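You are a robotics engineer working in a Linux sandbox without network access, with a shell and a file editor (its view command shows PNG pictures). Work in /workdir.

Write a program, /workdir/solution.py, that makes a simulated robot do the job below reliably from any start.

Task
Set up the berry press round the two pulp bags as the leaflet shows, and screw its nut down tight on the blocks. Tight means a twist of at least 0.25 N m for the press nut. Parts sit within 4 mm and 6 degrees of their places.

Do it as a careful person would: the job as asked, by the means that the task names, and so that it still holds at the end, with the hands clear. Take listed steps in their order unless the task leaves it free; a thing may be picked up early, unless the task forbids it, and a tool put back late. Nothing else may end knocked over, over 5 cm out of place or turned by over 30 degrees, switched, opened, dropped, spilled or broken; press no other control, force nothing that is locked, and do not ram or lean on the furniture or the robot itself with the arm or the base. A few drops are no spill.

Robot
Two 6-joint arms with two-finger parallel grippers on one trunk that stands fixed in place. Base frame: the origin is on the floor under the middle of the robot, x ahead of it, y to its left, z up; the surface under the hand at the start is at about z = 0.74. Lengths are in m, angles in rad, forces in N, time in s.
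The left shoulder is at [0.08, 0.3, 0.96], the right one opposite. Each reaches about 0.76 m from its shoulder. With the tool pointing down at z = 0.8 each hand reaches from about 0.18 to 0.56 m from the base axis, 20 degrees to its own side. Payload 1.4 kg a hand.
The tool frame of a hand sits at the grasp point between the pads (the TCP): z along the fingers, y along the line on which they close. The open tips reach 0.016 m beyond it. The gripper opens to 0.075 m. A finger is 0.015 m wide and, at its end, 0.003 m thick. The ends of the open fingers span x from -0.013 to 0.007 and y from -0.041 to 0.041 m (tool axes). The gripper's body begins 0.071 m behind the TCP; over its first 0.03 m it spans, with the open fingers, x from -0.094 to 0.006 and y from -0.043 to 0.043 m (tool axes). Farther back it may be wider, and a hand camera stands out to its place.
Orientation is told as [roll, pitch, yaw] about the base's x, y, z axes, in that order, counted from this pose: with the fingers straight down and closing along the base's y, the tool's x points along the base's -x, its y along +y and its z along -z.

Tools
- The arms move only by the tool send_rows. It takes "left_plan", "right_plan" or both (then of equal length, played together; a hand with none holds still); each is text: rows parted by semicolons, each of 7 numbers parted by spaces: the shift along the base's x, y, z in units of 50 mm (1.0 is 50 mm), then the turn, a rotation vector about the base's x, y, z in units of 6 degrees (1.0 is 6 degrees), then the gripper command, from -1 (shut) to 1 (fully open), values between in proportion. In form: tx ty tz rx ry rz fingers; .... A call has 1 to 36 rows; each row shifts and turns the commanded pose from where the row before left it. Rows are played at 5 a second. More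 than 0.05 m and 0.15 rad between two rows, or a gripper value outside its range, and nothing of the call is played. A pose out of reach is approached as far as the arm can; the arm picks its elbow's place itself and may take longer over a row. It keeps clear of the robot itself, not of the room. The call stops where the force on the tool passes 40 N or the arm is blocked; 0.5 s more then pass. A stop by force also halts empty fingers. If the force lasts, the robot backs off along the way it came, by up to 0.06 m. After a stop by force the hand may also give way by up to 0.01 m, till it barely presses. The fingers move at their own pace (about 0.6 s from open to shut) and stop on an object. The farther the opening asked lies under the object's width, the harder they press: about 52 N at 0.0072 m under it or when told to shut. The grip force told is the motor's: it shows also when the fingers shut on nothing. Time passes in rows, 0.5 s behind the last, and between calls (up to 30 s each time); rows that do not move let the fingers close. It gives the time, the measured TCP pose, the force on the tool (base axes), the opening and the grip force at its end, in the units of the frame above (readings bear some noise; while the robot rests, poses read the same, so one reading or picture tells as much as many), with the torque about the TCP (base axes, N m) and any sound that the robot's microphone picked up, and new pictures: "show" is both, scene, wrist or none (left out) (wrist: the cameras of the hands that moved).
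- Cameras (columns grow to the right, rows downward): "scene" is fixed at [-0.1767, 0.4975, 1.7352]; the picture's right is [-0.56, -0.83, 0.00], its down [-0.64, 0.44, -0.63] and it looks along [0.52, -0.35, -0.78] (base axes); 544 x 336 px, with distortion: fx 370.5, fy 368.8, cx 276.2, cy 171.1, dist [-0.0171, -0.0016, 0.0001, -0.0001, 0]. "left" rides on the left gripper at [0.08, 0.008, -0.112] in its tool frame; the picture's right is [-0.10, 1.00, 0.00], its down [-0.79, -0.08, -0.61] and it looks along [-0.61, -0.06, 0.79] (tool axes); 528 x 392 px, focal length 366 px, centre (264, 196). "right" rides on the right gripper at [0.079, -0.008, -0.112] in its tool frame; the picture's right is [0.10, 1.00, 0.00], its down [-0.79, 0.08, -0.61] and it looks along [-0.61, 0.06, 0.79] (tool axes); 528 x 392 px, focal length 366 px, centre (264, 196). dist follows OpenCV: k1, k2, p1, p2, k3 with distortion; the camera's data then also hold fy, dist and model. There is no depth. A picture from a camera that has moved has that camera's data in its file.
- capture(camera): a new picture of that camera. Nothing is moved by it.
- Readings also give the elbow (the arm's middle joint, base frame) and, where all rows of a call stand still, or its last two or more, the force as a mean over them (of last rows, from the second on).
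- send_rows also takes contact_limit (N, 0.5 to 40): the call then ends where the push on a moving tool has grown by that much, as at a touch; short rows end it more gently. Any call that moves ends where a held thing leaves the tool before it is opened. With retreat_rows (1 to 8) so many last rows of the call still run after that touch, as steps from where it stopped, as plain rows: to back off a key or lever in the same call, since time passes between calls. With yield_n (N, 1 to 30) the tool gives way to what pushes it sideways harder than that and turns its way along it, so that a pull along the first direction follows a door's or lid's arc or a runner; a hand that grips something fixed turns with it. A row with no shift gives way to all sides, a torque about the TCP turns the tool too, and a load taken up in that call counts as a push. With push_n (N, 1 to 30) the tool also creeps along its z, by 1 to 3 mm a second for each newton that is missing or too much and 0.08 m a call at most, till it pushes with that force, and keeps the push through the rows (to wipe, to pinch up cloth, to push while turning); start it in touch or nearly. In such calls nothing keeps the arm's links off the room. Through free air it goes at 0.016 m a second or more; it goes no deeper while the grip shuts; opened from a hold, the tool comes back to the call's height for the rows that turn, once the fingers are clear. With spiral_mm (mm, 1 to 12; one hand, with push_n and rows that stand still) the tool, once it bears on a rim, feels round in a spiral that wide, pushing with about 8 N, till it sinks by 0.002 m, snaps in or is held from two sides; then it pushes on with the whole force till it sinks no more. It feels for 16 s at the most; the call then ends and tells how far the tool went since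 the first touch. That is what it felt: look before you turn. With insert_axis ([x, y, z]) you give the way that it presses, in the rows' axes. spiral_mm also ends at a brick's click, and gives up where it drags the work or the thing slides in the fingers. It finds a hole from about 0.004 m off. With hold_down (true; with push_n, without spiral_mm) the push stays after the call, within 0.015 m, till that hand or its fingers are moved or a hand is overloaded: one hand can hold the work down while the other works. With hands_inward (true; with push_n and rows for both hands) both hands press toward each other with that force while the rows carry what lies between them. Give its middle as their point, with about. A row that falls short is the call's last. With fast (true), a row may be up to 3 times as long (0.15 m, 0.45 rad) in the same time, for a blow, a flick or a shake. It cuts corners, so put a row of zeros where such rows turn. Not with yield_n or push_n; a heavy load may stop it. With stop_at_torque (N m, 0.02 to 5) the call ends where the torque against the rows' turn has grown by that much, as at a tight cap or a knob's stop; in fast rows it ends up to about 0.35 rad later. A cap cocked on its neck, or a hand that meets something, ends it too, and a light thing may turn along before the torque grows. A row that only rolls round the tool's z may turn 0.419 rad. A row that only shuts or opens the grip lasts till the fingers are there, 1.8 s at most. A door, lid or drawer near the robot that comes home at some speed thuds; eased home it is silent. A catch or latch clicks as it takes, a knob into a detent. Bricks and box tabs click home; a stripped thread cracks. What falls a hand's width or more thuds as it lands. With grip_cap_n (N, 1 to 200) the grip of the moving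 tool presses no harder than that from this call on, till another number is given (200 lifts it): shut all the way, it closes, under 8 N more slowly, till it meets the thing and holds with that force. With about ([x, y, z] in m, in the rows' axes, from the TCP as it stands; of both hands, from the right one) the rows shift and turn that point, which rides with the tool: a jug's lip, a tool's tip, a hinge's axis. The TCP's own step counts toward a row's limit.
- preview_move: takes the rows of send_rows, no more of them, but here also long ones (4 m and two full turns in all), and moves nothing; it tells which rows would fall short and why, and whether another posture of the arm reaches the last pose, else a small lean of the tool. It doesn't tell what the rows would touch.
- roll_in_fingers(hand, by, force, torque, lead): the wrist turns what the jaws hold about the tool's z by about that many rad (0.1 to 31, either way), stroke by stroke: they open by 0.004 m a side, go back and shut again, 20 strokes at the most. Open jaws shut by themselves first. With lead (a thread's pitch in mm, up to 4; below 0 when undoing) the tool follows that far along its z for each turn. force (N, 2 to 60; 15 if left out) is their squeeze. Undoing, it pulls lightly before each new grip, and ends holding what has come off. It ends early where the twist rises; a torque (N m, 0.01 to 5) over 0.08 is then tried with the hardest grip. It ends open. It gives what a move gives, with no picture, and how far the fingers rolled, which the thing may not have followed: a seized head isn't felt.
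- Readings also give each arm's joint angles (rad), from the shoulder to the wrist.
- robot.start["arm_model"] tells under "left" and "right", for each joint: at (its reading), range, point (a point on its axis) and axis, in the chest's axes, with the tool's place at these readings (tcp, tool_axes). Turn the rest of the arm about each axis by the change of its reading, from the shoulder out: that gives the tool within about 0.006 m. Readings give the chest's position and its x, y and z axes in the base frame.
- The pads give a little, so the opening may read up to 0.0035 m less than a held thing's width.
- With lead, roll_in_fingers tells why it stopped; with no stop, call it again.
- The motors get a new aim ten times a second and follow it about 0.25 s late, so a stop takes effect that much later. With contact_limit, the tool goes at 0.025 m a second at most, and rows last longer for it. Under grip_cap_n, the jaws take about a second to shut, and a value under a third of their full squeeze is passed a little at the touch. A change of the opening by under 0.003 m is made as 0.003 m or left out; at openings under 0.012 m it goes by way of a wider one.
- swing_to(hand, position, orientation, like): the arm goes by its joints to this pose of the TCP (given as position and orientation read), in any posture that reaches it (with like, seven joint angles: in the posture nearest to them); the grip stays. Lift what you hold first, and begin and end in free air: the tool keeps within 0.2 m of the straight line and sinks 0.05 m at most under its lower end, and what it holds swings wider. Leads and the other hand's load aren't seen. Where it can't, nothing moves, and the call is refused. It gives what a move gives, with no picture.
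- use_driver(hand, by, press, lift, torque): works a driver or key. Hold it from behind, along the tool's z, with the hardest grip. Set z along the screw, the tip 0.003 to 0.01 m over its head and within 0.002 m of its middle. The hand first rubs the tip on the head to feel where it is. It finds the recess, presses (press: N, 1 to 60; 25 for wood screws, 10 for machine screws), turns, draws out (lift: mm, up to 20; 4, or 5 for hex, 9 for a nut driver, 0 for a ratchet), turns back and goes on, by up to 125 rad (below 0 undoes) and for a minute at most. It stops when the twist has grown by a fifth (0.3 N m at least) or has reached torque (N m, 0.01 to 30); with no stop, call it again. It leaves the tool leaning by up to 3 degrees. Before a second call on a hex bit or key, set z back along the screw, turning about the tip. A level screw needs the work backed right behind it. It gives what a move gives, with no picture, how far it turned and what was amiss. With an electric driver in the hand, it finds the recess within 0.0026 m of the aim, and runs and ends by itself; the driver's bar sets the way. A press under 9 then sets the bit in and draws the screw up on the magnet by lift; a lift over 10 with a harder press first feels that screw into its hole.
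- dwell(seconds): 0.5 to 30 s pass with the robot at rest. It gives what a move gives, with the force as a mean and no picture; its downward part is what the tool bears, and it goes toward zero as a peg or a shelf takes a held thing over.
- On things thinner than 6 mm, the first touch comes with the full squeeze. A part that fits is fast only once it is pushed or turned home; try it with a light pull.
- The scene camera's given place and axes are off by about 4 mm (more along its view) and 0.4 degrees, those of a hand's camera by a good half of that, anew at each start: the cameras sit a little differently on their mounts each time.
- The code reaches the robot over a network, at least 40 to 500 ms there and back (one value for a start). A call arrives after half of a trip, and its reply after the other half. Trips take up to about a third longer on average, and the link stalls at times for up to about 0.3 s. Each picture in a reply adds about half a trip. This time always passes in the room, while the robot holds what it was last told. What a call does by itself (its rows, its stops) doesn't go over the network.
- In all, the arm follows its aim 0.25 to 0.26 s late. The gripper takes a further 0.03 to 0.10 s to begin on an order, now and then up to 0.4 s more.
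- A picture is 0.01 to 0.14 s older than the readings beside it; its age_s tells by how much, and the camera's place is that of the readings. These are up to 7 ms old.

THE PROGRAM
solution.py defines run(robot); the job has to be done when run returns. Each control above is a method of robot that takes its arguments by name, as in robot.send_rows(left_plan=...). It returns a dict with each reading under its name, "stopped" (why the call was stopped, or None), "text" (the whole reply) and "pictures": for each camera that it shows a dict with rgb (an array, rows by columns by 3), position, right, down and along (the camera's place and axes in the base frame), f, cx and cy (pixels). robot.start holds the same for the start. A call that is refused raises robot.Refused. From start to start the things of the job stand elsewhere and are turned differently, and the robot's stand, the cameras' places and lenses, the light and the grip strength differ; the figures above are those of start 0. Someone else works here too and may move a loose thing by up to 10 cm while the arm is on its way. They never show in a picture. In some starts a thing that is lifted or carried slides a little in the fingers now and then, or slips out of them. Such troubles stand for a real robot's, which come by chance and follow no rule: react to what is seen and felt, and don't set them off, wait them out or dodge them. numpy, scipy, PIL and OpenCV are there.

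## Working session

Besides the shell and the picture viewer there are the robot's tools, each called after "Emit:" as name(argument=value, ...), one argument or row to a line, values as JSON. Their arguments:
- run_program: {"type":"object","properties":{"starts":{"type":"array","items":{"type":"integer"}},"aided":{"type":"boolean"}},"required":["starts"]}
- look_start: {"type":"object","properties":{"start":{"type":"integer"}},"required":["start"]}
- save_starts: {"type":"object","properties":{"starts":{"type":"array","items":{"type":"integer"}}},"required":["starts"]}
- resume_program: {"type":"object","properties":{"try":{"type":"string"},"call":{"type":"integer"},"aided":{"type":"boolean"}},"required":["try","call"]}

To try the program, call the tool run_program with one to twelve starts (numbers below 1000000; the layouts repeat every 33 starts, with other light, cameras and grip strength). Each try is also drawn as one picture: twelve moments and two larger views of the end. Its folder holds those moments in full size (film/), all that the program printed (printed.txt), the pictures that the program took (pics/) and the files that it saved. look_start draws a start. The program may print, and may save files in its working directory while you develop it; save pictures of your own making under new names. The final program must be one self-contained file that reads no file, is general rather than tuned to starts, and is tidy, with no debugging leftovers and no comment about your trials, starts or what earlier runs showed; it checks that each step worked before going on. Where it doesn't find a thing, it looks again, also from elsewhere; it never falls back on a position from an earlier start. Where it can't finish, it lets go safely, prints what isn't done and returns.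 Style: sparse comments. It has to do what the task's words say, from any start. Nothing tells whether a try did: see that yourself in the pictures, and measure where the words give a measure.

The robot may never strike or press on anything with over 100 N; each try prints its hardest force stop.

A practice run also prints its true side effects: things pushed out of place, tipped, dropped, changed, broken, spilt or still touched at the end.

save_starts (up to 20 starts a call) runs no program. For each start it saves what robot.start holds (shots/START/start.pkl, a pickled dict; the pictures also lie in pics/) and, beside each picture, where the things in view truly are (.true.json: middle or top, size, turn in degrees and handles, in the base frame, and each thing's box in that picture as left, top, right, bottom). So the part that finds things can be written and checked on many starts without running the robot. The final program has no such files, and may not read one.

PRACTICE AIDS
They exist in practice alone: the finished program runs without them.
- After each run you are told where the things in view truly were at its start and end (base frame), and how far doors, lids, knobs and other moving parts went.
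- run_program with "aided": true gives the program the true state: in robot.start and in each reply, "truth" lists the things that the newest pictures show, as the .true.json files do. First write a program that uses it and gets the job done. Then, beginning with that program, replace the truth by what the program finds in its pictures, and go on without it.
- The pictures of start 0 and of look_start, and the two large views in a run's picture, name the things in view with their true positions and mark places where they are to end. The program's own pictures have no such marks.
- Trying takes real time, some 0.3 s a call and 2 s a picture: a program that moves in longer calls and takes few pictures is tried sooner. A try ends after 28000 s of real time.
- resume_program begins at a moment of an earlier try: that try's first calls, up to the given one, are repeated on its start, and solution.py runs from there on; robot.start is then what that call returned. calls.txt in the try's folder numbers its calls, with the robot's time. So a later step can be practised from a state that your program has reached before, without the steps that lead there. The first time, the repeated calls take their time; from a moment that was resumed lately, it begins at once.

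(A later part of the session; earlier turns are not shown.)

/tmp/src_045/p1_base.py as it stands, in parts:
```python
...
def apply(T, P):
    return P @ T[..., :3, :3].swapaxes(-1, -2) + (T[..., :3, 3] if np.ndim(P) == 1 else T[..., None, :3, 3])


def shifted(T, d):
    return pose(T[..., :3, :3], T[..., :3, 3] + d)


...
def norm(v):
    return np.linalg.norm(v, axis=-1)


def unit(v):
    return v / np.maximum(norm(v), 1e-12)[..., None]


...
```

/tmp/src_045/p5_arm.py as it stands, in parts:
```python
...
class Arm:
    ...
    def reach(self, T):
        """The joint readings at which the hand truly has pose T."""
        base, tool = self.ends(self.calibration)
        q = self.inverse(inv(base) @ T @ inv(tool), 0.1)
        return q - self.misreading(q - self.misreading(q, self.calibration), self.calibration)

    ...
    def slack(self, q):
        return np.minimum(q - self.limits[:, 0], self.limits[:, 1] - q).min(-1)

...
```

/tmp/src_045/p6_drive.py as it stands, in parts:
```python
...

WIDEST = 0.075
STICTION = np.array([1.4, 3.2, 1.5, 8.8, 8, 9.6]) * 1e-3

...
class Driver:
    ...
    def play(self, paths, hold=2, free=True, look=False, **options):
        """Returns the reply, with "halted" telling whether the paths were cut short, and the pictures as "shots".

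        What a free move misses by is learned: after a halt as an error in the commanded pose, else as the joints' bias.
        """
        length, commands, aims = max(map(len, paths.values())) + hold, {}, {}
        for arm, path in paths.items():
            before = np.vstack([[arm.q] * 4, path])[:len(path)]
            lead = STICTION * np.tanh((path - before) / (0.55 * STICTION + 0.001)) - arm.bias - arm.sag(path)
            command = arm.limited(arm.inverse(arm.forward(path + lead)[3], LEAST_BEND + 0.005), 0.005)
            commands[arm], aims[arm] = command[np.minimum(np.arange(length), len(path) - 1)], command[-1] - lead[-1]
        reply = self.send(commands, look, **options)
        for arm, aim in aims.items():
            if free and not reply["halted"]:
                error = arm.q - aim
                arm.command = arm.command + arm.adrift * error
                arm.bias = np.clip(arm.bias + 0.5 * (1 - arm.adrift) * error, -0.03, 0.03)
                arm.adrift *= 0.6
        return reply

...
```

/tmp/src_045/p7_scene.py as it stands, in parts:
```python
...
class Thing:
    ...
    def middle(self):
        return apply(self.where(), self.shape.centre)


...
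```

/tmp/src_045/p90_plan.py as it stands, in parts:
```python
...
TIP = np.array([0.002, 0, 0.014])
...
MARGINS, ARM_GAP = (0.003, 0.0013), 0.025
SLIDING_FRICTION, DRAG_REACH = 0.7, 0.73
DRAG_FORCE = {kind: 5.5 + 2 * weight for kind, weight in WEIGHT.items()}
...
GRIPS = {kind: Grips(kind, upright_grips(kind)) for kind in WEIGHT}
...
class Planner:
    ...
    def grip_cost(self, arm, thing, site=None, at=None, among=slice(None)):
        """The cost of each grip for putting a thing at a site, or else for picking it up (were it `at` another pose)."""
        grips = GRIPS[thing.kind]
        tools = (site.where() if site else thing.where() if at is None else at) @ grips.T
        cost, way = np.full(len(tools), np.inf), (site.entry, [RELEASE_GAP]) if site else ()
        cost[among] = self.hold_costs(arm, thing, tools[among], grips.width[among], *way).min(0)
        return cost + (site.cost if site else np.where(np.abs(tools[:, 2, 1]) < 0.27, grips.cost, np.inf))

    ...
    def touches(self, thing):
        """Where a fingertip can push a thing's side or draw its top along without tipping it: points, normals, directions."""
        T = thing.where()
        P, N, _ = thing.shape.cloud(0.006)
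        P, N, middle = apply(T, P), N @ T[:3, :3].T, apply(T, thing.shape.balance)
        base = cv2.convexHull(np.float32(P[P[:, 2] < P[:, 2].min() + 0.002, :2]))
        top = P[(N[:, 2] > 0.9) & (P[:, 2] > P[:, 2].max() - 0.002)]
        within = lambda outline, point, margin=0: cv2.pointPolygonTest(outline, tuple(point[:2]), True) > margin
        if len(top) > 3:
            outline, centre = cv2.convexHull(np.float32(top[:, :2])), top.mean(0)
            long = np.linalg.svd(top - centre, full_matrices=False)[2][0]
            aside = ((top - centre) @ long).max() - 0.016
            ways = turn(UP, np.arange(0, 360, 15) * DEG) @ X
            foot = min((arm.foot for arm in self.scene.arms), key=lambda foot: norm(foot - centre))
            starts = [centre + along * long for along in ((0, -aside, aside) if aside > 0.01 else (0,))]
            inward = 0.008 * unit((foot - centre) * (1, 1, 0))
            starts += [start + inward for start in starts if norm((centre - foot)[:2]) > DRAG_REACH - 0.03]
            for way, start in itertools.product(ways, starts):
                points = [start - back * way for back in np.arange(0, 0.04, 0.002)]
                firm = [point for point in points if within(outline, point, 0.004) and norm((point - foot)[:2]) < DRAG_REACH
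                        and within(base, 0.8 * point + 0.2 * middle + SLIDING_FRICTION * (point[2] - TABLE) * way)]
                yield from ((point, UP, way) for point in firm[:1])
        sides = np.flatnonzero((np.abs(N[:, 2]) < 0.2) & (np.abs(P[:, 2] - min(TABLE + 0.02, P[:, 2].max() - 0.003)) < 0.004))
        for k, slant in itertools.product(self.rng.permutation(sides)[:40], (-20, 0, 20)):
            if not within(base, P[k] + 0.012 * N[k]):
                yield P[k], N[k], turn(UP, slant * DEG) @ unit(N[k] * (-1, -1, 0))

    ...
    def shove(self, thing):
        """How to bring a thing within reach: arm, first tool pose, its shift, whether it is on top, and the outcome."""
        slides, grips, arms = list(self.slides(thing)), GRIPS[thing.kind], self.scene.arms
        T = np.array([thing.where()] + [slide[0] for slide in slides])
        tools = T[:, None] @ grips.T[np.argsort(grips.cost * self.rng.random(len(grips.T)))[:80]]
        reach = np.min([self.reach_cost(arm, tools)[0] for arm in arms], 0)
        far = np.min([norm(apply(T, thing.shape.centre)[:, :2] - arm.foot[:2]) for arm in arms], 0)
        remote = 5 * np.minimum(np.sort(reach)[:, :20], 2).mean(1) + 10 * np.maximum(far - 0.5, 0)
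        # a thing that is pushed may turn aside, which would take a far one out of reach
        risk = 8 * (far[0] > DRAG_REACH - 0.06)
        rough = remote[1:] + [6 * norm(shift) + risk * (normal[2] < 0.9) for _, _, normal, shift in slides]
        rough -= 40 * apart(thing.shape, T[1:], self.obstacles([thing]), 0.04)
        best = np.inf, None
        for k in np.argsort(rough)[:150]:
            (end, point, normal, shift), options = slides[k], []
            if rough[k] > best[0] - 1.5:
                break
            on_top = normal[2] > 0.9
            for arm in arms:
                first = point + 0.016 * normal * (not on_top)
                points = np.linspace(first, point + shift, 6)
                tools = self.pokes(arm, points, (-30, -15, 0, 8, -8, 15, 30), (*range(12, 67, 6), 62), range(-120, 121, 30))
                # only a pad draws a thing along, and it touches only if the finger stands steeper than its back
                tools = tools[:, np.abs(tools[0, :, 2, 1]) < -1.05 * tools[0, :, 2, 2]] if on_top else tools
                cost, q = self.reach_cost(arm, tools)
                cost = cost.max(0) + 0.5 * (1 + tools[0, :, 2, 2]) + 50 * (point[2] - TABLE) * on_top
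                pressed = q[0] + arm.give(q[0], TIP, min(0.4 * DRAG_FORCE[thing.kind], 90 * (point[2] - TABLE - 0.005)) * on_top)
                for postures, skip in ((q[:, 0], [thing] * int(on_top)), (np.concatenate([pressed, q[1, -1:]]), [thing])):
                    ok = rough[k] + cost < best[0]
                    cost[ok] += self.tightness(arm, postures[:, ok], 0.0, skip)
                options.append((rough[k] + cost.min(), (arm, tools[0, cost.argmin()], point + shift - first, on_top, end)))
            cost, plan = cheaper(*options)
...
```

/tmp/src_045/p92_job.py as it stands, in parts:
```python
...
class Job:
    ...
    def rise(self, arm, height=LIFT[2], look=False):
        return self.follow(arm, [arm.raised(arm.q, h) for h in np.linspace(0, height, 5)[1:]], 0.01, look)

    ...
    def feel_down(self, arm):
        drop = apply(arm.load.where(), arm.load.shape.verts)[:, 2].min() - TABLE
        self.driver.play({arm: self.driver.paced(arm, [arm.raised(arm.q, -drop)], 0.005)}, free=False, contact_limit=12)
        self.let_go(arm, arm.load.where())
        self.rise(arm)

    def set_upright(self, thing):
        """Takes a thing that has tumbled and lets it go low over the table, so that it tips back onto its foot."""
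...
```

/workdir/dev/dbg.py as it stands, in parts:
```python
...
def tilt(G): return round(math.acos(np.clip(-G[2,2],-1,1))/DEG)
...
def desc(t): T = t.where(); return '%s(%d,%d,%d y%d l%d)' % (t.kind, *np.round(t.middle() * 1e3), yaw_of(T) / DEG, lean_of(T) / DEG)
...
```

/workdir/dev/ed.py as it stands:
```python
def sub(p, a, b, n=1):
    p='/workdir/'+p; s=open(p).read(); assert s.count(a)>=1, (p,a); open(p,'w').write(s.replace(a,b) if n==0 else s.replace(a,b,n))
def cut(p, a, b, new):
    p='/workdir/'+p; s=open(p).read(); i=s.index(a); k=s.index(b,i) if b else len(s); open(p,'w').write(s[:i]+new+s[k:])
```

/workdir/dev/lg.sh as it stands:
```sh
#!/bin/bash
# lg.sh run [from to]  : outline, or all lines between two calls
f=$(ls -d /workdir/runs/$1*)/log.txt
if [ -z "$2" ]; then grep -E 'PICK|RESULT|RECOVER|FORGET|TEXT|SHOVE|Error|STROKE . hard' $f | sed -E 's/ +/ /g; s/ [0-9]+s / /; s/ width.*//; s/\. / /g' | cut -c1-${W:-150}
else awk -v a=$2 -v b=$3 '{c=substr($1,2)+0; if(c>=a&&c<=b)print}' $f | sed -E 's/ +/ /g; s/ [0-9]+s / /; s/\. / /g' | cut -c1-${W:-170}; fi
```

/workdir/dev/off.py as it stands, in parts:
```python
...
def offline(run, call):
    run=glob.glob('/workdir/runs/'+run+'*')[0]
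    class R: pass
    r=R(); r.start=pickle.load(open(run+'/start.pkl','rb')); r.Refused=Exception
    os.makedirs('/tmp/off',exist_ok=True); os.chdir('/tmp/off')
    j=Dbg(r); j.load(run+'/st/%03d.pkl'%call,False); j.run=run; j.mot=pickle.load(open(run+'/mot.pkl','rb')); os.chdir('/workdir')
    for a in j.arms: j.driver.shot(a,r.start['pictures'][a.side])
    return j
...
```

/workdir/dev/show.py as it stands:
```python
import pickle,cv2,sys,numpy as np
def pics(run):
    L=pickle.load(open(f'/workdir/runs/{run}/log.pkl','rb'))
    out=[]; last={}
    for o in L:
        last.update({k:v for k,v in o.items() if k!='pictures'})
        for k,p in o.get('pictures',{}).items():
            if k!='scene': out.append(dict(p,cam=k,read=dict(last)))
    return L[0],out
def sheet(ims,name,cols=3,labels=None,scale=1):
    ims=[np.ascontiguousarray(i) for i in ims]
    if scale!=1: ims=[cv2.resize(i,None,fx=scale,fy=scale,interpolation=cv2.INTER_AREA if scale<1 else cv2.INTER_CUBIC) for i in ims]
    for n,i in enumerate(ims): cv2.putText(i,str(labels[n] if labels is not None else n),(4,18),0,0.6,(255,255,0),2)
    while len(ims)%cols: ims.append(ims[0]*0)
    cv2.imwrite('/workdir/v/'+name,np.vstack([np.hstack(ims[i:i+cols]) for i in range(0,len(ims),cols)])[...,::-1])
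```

```bash
cd /workdir; W=130 dev/lg.sh 045_start278 | sed -n 1,60p | cut -c1-130
```

```text
c0 RECOVER 
c6 PICK bag(516,185,771 y75 l0) left grip [34 34 50.] tilt 49
c23 RESULT bag [0.7 -0.9 0.4|-0.3 0.1 -0.3] misfit 0.31
c23 PICK bag(618,-68,771 y145 l0) right grip [36 2 43.] tilt 42
c44 RESULT bag [-1.7 -0.6 0.3|0.0 0.5 0.2] stop
c44 PICK bag(309,108,772 y-170 l0) left grip [ 34 -34 50.] tilt 49
c63 RESULT bag [0.4 -0.8 0.2|-0.2 -0.3 0.4] misfit 0.24
c63 PICK half(550,378,787 y173 l0) left grip [ 70 -11 98.] tilt 14
c71 TEXT ['stopped in row 17 (left hand): the held thing left the tool; the commanded pose is now the measured one']
c71 FORGET half(538,237,841 y107 l5)
c71 RECOVER the half slipped from the left hand
c82 TEXT TUMBLED half [0.364 0.594 0.83 ] 2 0.45
c82 PICK half(589,-334,788 y-95 l0) right grip [ 69 -16 98.] tilt 21
c103 RESULT half [-0.4 1.0 0.3|-0.1 0.0 0.0] misfit 0.31
c103 PICK half(596,243,788 y50 l0) left grip [69 16 98.] tilt 28
c106 FORGET half(596,243,788 y50 l0)
c106 RECOVER the half is not where it was
c119 TEXT TUMBLED half [0.364 0.594 0.83 ] 2 0.45
c119 PICK half(581,250,787 y72 l0) left grip [69 16 98.] tilt 21
c151 RESULT half [-3.9 2.8 8.9|-6.7 -0.1 -0.1] misfit 2.44
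c151 PICK half(486,80,831 y90 l6) left grip [69 16 98.] tilt 14
c183 RESULT half [-3.0 2.3 8.3|-6.5 -0.0 -1.3] misfit 2.10
c183 PICK half(488,79,831 y89 l6) left grip [69 16 98.] tilt 14
c215 RESULT half [-3.2 2.8 8.4|-6.8 -0.1 0.1] misfit 2.35
c215 PICK half(487,79,830 y90 l6) left grip [69 16 98.] tilt 14
c247 RESULT half [-4.4 2.8 7.0|-6.3 -0.1 -2.3] misfit 2.13
c247 PICK half(488,79,829 y87 l6) left grip [69 16 98.] tilt 14
c280 RESULT half [-4.8 2.6 7.9|-6.3 -0.0 -2.6] misfit 2.16
c280 PICK half(496,-11,827 y-86 l0) right grip [ 69 -16 98.] tilt 21
c282 FORGET half(496,-11,827 y-86 l0)
c282 RECOVER the half is not where it was
c289 FORGET bag(490,-9,817 y-84 l0)
c295 TEXT TUMBLED bag [0.5 0.002 0.838] 4 0.45
c298 TEXT TUMBLED half [0.372 0.594 0.83 ] 2 0.45
c301 TEXT TUMBLED half [0.252 0.538 0.902] 2 0.45
c304 TEXT TUMBLED half [0.524 0.594 0.83 ] 2 0.45
c316 TEXT TUMBLED bag [0.508 0.01 0.846] 4 0.45
c319 TEXT TUMBLED half [0.484 0.602 0.87 ] 2 0.45
c322 TEXT TUMBLED half [0.332 0.602 0.878] 2 0.45
c325 TEXT TUMBLED half [0.244 0.482 0.918] 2 0.45
c337 TEXT TUMBLED bag [0.508 0.01 0.838] 4 0.45
c340 TEXT TUMBLED half [0.468 0.602 0.862] 2 0.45
c343 TEXT TUMBLED half [0.316 0.602 0.878] 2 0.45
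c346 TEXT TUMBLED half [0.244 0.474 0.918] 2 0.45
c346 RECOVER the half is not where it was
c358 SHOVE-UPRIGHT bag(496,67,817 y88 l0)
c358 SHOVED False bag(496,67,817 y88 l0)
c358 SHOVE-UPRIGHT bag(496,67,817 y88 l0)
c358 SHOVED False bag(496,67,817 y88 l0)
c358 RECOVER no way to move a bag was found
c364 SHOVE-UPRIGHT bag(496,67,817 y88 l0)
c364 SHOVED False bag(496,67,817 y88 l0)
c364 SHOVE-UPRIGHT bag(496,67,817 y88 l0)
c364 SHOVED False bag(496,67,817 y88 l0)
c364 RECOVER no way to move a bag was found
c372 SHOVE-UPRIGHT bag(496,67,817 y88 l0)
c372 SHOVED False bag(496,67,817 y88 l0)
c372 SHOVE-UPRIGHT bag(496,67,817 y88 l0)
c372 SHOVED False bag(496,67,817 y88 l0)
```

```bash
cd /workdir; export OMP_NUM_THREADS=1 OPENBLAS_NUM_THREADS=1; cat > /tmp/e46.py <<'E'
exec(open('/workdir/dev/ed.py').read())
sub('src/p6_drive.py',"""                arm.bias = np.clip(arm.bias + 0.5 * (1 - arm.adrift) * error, -0.03, 0.03)
""","""                bias = arm.bias + 0.5 * (1 - arm.adrift) * error
                arm.bias = bias / max(np.abs(bias).max() / MOST_BIAS, 1)
""")
sub('src/p6_drive.py',"WIDEST = 0.075\n","WIDEST, MOST_BIAS = 0.075, 0.03\n")
cut('src/p90_plan.py','            inward = 0.008 * unit(','        sides = np.flatnonzero((np.abs(N[:, 2]) < 0.2)','''            for way, start in itertools.product(ways, starts):
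                points = [start - back * way for back in np.arange(0, 0.04, 0.002)]
                firm = [point for point in points if within(outline, point, 0.004)
                        and within(base, 0.8 * point + 0.2 * middle + SLIDING_FRICTION * (point[2] - TABLE) * way)]
                yield from ((point, UP, way) for point in firm[:1])
                if norm((centre - foot)[:2]) > FAR and way @ unit((foot - centre) * (1, 1, 0)) > 0.7:
                    behind = [point for point in points if not within(outline, point, -0.005)]
                    yield from ((point, unit(UP - 0.3 * way), way) for point in behind[:1])
''')
sub('src/p90_plan.py','"""Where a fingertip can push a thing\'s side or draw its top along without tipping it: points, normals, directions."""',
 '"""Where a fingertip can push a thing\'s side, draw its top along without tipping it, or hook the back edge of a far\n        one: points, normals and directions."""')
sub('src/p90_plan.py',"SLIDING_FRICTION, DRAG_REACH = 0.7, 0.73","SLIDING_FRICTION, FAR = 0.7, 0.67")
cut('src/p90_plan.py',"        # a thing that is pushed may turn aside","        rough -= 40 * apart",'''        # a far thing is best hooked: the pad may slip on it, and a push may turn it out of reach
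        risk = lambda normal: (far[0] > FAR) * (8 if normal[2] < 0.9 else 4 * (normal[2] == 1))
        rough = remote[1:] + [6 * norm(shift) + risk(normal) for _, _, normal, shift in slides]
''')
sub('src/p90_plan.py',"tools[0, :, 2, 2]] if on_top else tools","tools[0, :, 2, 2]] if normal[2] == 1 else tools")
sub('src/p92_job.py',"""            self.rise(arm)
            thing.T = outcome""","""            self.rise(arm)
            self.planner.shunned[arm].append(tool)
            thing.T = outcome""")
E
python3 /tmp/e46.py; cat > dev/t45.py <<'E'
exec(open('/workdir/dev/off.py').read())
run,call=sys.argv[1],int(sys.argv[2])
j=offline(run,call); sc,pl=j.scene,j.planner; G=GRIPS['block']
t=max(sc.of('block'),key=lambda t:t.middle()[0]); T0=t.T
for dx,dy in eval(sys.argv[3]):
    t.T=shifted(T0,np.array([dx,dy,0])*MM)
    for pl.margin in MARGINS:
        t0=time.time(); r=pl.shove(t)
        if r: break
    if not r: print(run,dx,dy,None,'%.0fs'%(time.time()-t0)); continue
    n=[int(np.isfinite(pl.grip_cost(a,t,at=r[4])).sum()) for a in j.arms]
    print(run,desc(t),pl.margin,'TOP' if r[3] else 'PUSH',r[0].side,'tip',np.round(apply(inv(t.T),apply(r[1],TIP))*1e3),np.round(r[2][:2]*1e3),'tilt',tilt(r[1]),np.round(r[1][2,:3],2),'grips',n,'slack %.2f'%r[0].slack(r[0].reach(r[1])),'%.0fs'%(time.time()-t0),flush=True)
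E
nproc; (timeout 200 python3 dev/t45.py 045_start275 213 "[(0,0),(6,2)]" & timeout 200 python3 dev/t45.py 036_start176 253 "[(0,0),(12,4)]" & timeout 200 python3 dev/t45.py 036_start153 227 "[(0,0),(-9,57)]" & wait)
```

```text
1
036_start176 block(754,-75,753 y-60 l0) 0.003 TOP right tip [ 0. 18. 26.] [-173. -100.] tilt 66 [-0.   -0.91 -0.41] grips [0, 80] slack 0.16 9s
045_start275 block(754,-73,753 y-60 l1) 0.003 TOP right tip [ 1. 18. 25.] [-173. -100.] tilt 66 [-0.   -0.91 -0.41] grips [0, 75] slack 0.13 9s
036_start153 block(744,-136,753 y-61 l0) 0.003 TOP right tip [38. 19. 26.] [-173. -100.] tilt 60 [-0.    0.87 -0.5 ] grips [0, 175] slack 0.33 20s
036_start153 block(735,-79,753 y-61 l0) 0.003 TOP right tip [33. 18. 26.] [-141. -141.] tilt 62 [-0.44 -0.76 -0.47] grips [0, 46] slack 0.11 10s
045_start275 block(760,-71,753 y-60 l1) 0.003 TOP right tip [-10.  19.  25.] [-100. -173.] tilt 66 [-0.   -0.91 -0.41] grips [0, 0] slack 0.08 25s
036_start176 12 4 None 15s
```

```bash
cd /workdir; sed -n '/^c119 .*PICK/,/^c151 .*RESULT/p' runs/045_start278/log.txt | cut -c1-130; grep FOUND runs/045_start278/log.txt | sed -n 3p | cut -c1-330; ls runs/045_start278/ov | grep -v raw | grep -E "^1[2-5]" | tr '\n' ' '; head -12 dev/ov.py; tail -30 runs/045_start278/printed.txt | cut -c1-200
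```

```text
c119 857s PICK half(581,250,787 y72 l0) left grip [69. 16. 98.] tilt 21 width 8.6
c120 867s   move l 1 [-0.2 0.3 1.0|-0.0 -0.3 -0.1] F [-6.  1. -0.] op 28.9
c120 867s   see l half n404 e0.41 c0.47 [-0.6 -0.9 -0.0|-0.0 -0.0 -0.3] 
c121 870s   move l 4 [2.7 -1.9 -0.4|0.0 -0.3 -0.1] F [-10.   0.  -0.] op 28.9
c121 870s   see l half n604 e0.56 c0.68 [0.0 0.1 -0.0|-0.1 0.0 0.1] 
c122 872s   move l 4 [-1.2 0.3 -1.8|0.0 0.3 -0.0] F [ 9. -1. -1.] op 28.9
c123 873s   move l 4 [1.4 -0.1 0.9|0.1 -0.2 0.0] F [-4. -1. -2.] op 28.9
c125 878s   move l 4 [0.2 -0.1 -0.4|0.0 0.4 -0.0] F [-1. -0. -5.] op 8.8
c125 878s   see l half n611 e0.50 c0.61 [-0.0 -0.4 -0.8|0.3 0.1 0.0] 
c125 879s   see l half n607 e0.50 c0.61 [0.0 -0.3 -0.9|0.3 0.1 0.0] 
c125 879s PUT half 1 [0.489 0.031 0.78 ] cost 0.0
c126 891s   move l 8 [-4.6 3.2 -1.8|0.9 0.7 -0.6] F [ 7. -3. -0.] op 8.8
c126 891s   see l half n574 e0.49 c0.61 [-1.7 0.2 1.2|-0.1 -1.4 0.1] 
c126 891s   see l half n565 e0.52 c0.62 [-2.2 0.3 1.8|-0.1 -1.9 0.1] 
c127 904s   move r 1 [-0.4 -0.0 -1.1|-0.3 0.1 -0.2] F [ 0. -1.  3.] op 0.0
c128 905s   see lr half n1092 e0.46 c0.65 [-0.6 0.0 0.6|-0.1 -0.5 0.0] 
c128 905s   see lr half n1092 e0.46 c0.66 [-0.7 0.1 0.9|-0.1 -0.5 0.0] 
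c128 906s   see lr half n1101 e0.46 c0.66 [-0.7 0.1 1.0|-0.1 -0.5 0.0] 
c129 912s   move l 4 [-4.3 4.1 0.9|1.2 0.8 -0.4] F [-2.  2.  3.] op 8.8
c130 914s   see lr half n954 e0.52 c0.70 [-0.0 0.0 -0.0|-0.0 -0.0 0.0] 
c130 914s   see lr half n942 e0.51 c0.70 [0.1 0.1 -0.3|-0.0 -0.1 0.1] 
c131 918s   move l 4 [-1.1 2.3 1.1|0.4 0.2 -0.2] F [-0.  2.  1.] op 8.8
c132 920s   move l 4 [-1.7 1.5 1.0|0.4 0.2 -0.3] F [-2.  3.  2.] op 8.8
c133 922s   move l 4 [-1.6 1.5 0.7|0.4 0.2 -0.3] F [-6.  5.  2.] op 8.8
c134 926s   move l 4 [1.4 3.1 3.0|0.4 0.1 -0.5] F [-4.  6.  6.] op 8.8
c135 928s   see lr half n950 e0.37 c0.70 [2.5 -0.3 -1.3|0.1 1.7 -0.0] BAD:bag
c135 929s   see lr half n961 e0.53 c0.74 [5.9 -1.3 -4.2|0.9 4.1 -0.1] BAD:bag
c136 934s   move l 4 [-1.4 -0.2 0.2|-0.1 0.7 -0.5] F [-6.  5. -1.] op 8.8
c137 936s   see lr half n989 e0.52 c0.73 [0.6 0.1 0.1|-0.1 0.4 0.0] 
c137 936s   see lr half n998 e0.53 c0.73 [0.7 0.2 0.3|-0.1 0.5 0.0] 
c138 940s   move l 4 [-2.5 -0.4 -0.3|-0.2 0.8 -0.3] F [ 5. -1.  3.] op 8.8
c139 942s   move l 4 [-2.2 -0.3 -0.7|-0.2 0.6 -0.2] F [-0.  3.  2.] op 8.8
c140 944s   move l 4 [-2.1 0.1 -0.7|-0.2 0.6 -0.2] F [0. 0. 1.] op 8.8
c141 947s   move l 4 [0.5 2.6 3.4|0.7 -0.5 -0.1] F [ 0.  2. 10.] op 8.8
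c142 948s   see lr half n979 e0.36 c0.69 [1.7 0.0 -0.6|-0.1 1.2 0.0] 
c142 948s   see lr half n998 e0.54 c0.76 [6.8 -0.3 -4.2|0.2 5.0 -0.0] 
c143 953s   move l 4 [1.6 2.7 4.5|0.6 -0.3 0.1] F [2. 1. 9.] op 8.8
c144 956s   move l 4 [1.1 1.8 3.3|0.7 -0.6 0.0] F [-2.  4. 13.] op 8.8
c145 958s   move l 4 [1.1 1.8 3.0|0.6 -0.6 0.0] F [-0.  2. 14.] op 8.8
c145 958s   let go [0.0 0.0 2.4|0.6 -0.6 0.0]
c146 960s   move l 1 [0.2 0.5 0.4|0.2 -0.1 -0.0] F [-2.  2. 12.] op 8.8
c148 965s   move l 4 [2.8 -3.6 -7.1|-1.1 -0.4 1.0] F [ 1.  0. -2.] op 17.7
c149 969s   see lr half n777 e0.25 c0.58 [-2.2 3.6 3.0|-2.5 1.4 0.9] 
c150 978s   move l 2 [1.4 -1.8 -2.4|-0.4 0.3 0.6] F [ 6. -1. -1.] op 0.0
c150 980s   see l half n1019 e0.51 c0.78 [-3.3 -3.8 5.6|-4.1 -1.5 -1.0] 
c151 986s   move r 1 [1.1 1.2 0.3|-0.2 0.1 -0.2] F [-1. -7. -0.] op 0.0
c151 986s   see r half n657 e0.48 c0.73 [0.0 -0.2 0.3|-0.1 -0.0 0.0] BAD:half
c151 986s RESULT half [-3.9 2.8 8.9|-6.7 -0.1 -0.1] misfit 2.44
c119 857s FOUND [ 0.23  -0.575  0.935  0.635] press(485,31,836 y0 l0) leaflet(753,377,873 y-88 l0) bag(490,66,817 y90 l0) bag(491,-5,817 y-88 l0) holder(341,-152,754 y-83 l0) board(331,255,758 y65 l0) board(376,416,758 y-113 l0) block(395,-314,753 y27 l0) block(509,-205,753 y170 l0) nut(322,-8,759 y-156 l0) staple(346,-185,766 y
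120_left.jpg 121_left.jpg 125_left.jpg 126_left.jpg 128_left.jpg 128_right.jpg 130_left.jpg 130_right.jpg 135_left.jpg 135_right.jpg 137_left.jpg 137_right.jpg 142_left.jpg 142_right.jpg 149_left.jpg 149_right.jpg 150_left.jpg 151_right.jpg 153_left.jpg 155_left.jpg 157_left.jpg 158_left.jpg import sys,cv2,glob
sys.path.insert(0,'/workdir/dev')
from show import sheet
# ov.py run cols scale crop(x0,y0,x1,y1|all) names...
run=glob.glob('/workdir/runs/'+sys.argv[1]+'*')[0]; cols=int(sys.argv[2]); sc=float(sys.argv[3]); crop=None if sys.argv[4]=='all' else list(map(int,sys.argv[4].split(',')))
ims=[];lab=[]
for n in sys.argv[5:]:
    raw=n.endswith('!'); n=n.rstrip('!'); k=int(n[:-1]); side='left' if n[-1]=='l' else 'right'
    f=f'{run}/ov/{k:03d}_{side}_raw.jpg' if raw else f'{run}/ov/{k:03d}_{side}.jpg'
    im=cv2.imread(f)
    if im is None: print('no',f); continue
    im=im[...,::-1]
Setback: the half slipped from the left hand.
Setback: the half is not where it was.
Setback: the half is not where it was.
Setback: not found: bag.
Setback: no way to move a bag was found.
Setback: no way to move a bag was found.
Setback: no way to move a bag was found.
Not done: bag not in place (2 of 2); half not in place (2 of 2); staple not in place (2 of 2); board not in place (2 of 2); block not in place (2 of 2); nut not in place (1 of 1); nut not tight.
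misfits  | real 2496s
```

```bash
cd /workdir; export OMP_NUM_THREADS=1; python3 dev/ov.py 045_start278 3 0.9 all 120l! 128r! 151r! 120l 128r 151r; sed -n '/^def half_solids/,/^def /p' src/p3_shapes.py; grep -n "STAVES =" src/*.py; sed -n '/^def guess_lying/,/^def guess_tumbled/p' src/p8_find.py; grep -n "RESTS\|^SURE" src/*.py | head
```

```text
def half_solids():
    for a in STAVES:
        yield moved(box(66.2, 74.8, -10.5, 10.5, 0.5, 94.7), degrees=(0, 0, a)), WOOD
    for z in (14.2, 66.3):
        section = np.array([(74.8, 0, z), (77.7, 0, z), (77.7, 0, z + 12.1), (74.8, 0, z + 12.1)])
        yield np.array([moved(section, degrees=(0, 0, a)) for a in np.linspace(-85.4, 85.4, 17)]), DARK
    for sign in (-1, 1):
        yield moved(lathe([(6.8, -19.8), (6.8, 0), (4.6, 0), (4.6, -19)], 16), SOCKET * (1, sign, 1)), DARK


def board_solids():
src/p3_shapes.py:9:STAVES = (np.arange(8) - 3.5) * 22.0
def guess_lying(scene, shots, hull, kind, hints):
    """The best guess among some hinted poses and, failing those, the poses in which a thing can lie on the table."""
    best = best_guess(scene, shots, kind, hints, TUMBLED if kind != "staple" else spread(2, 2))
    for rest in rests_of(kind):
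        if best[0] < SURE:
            cov = TUMBLED if lean_of(rest) else STANDING * (4 if kind == "leaflet" else 1)
            guesses = hull.lying(kind, rest, scene.table + [[0.01], [-0.01]], 12)
            best = better(best, best_guess(scene, shots, kind, guesses, cov))
    return best


def guess_tumbled(scene, shots, close_ups, kind, point):
src/p8_find.py:6:RESTS = dict(bag=[(0, 0, 0), (0, -90, 0), (0, 90, 0)], half=[(0, 0, 0), (0, 90, 0), (0, -90, 0), (0, 180, 0)],
src/p8_find.py:15:    for R in rot(np.multiply(RESTS.get(kind, [(0, 0, 0)]), DEG)):
```

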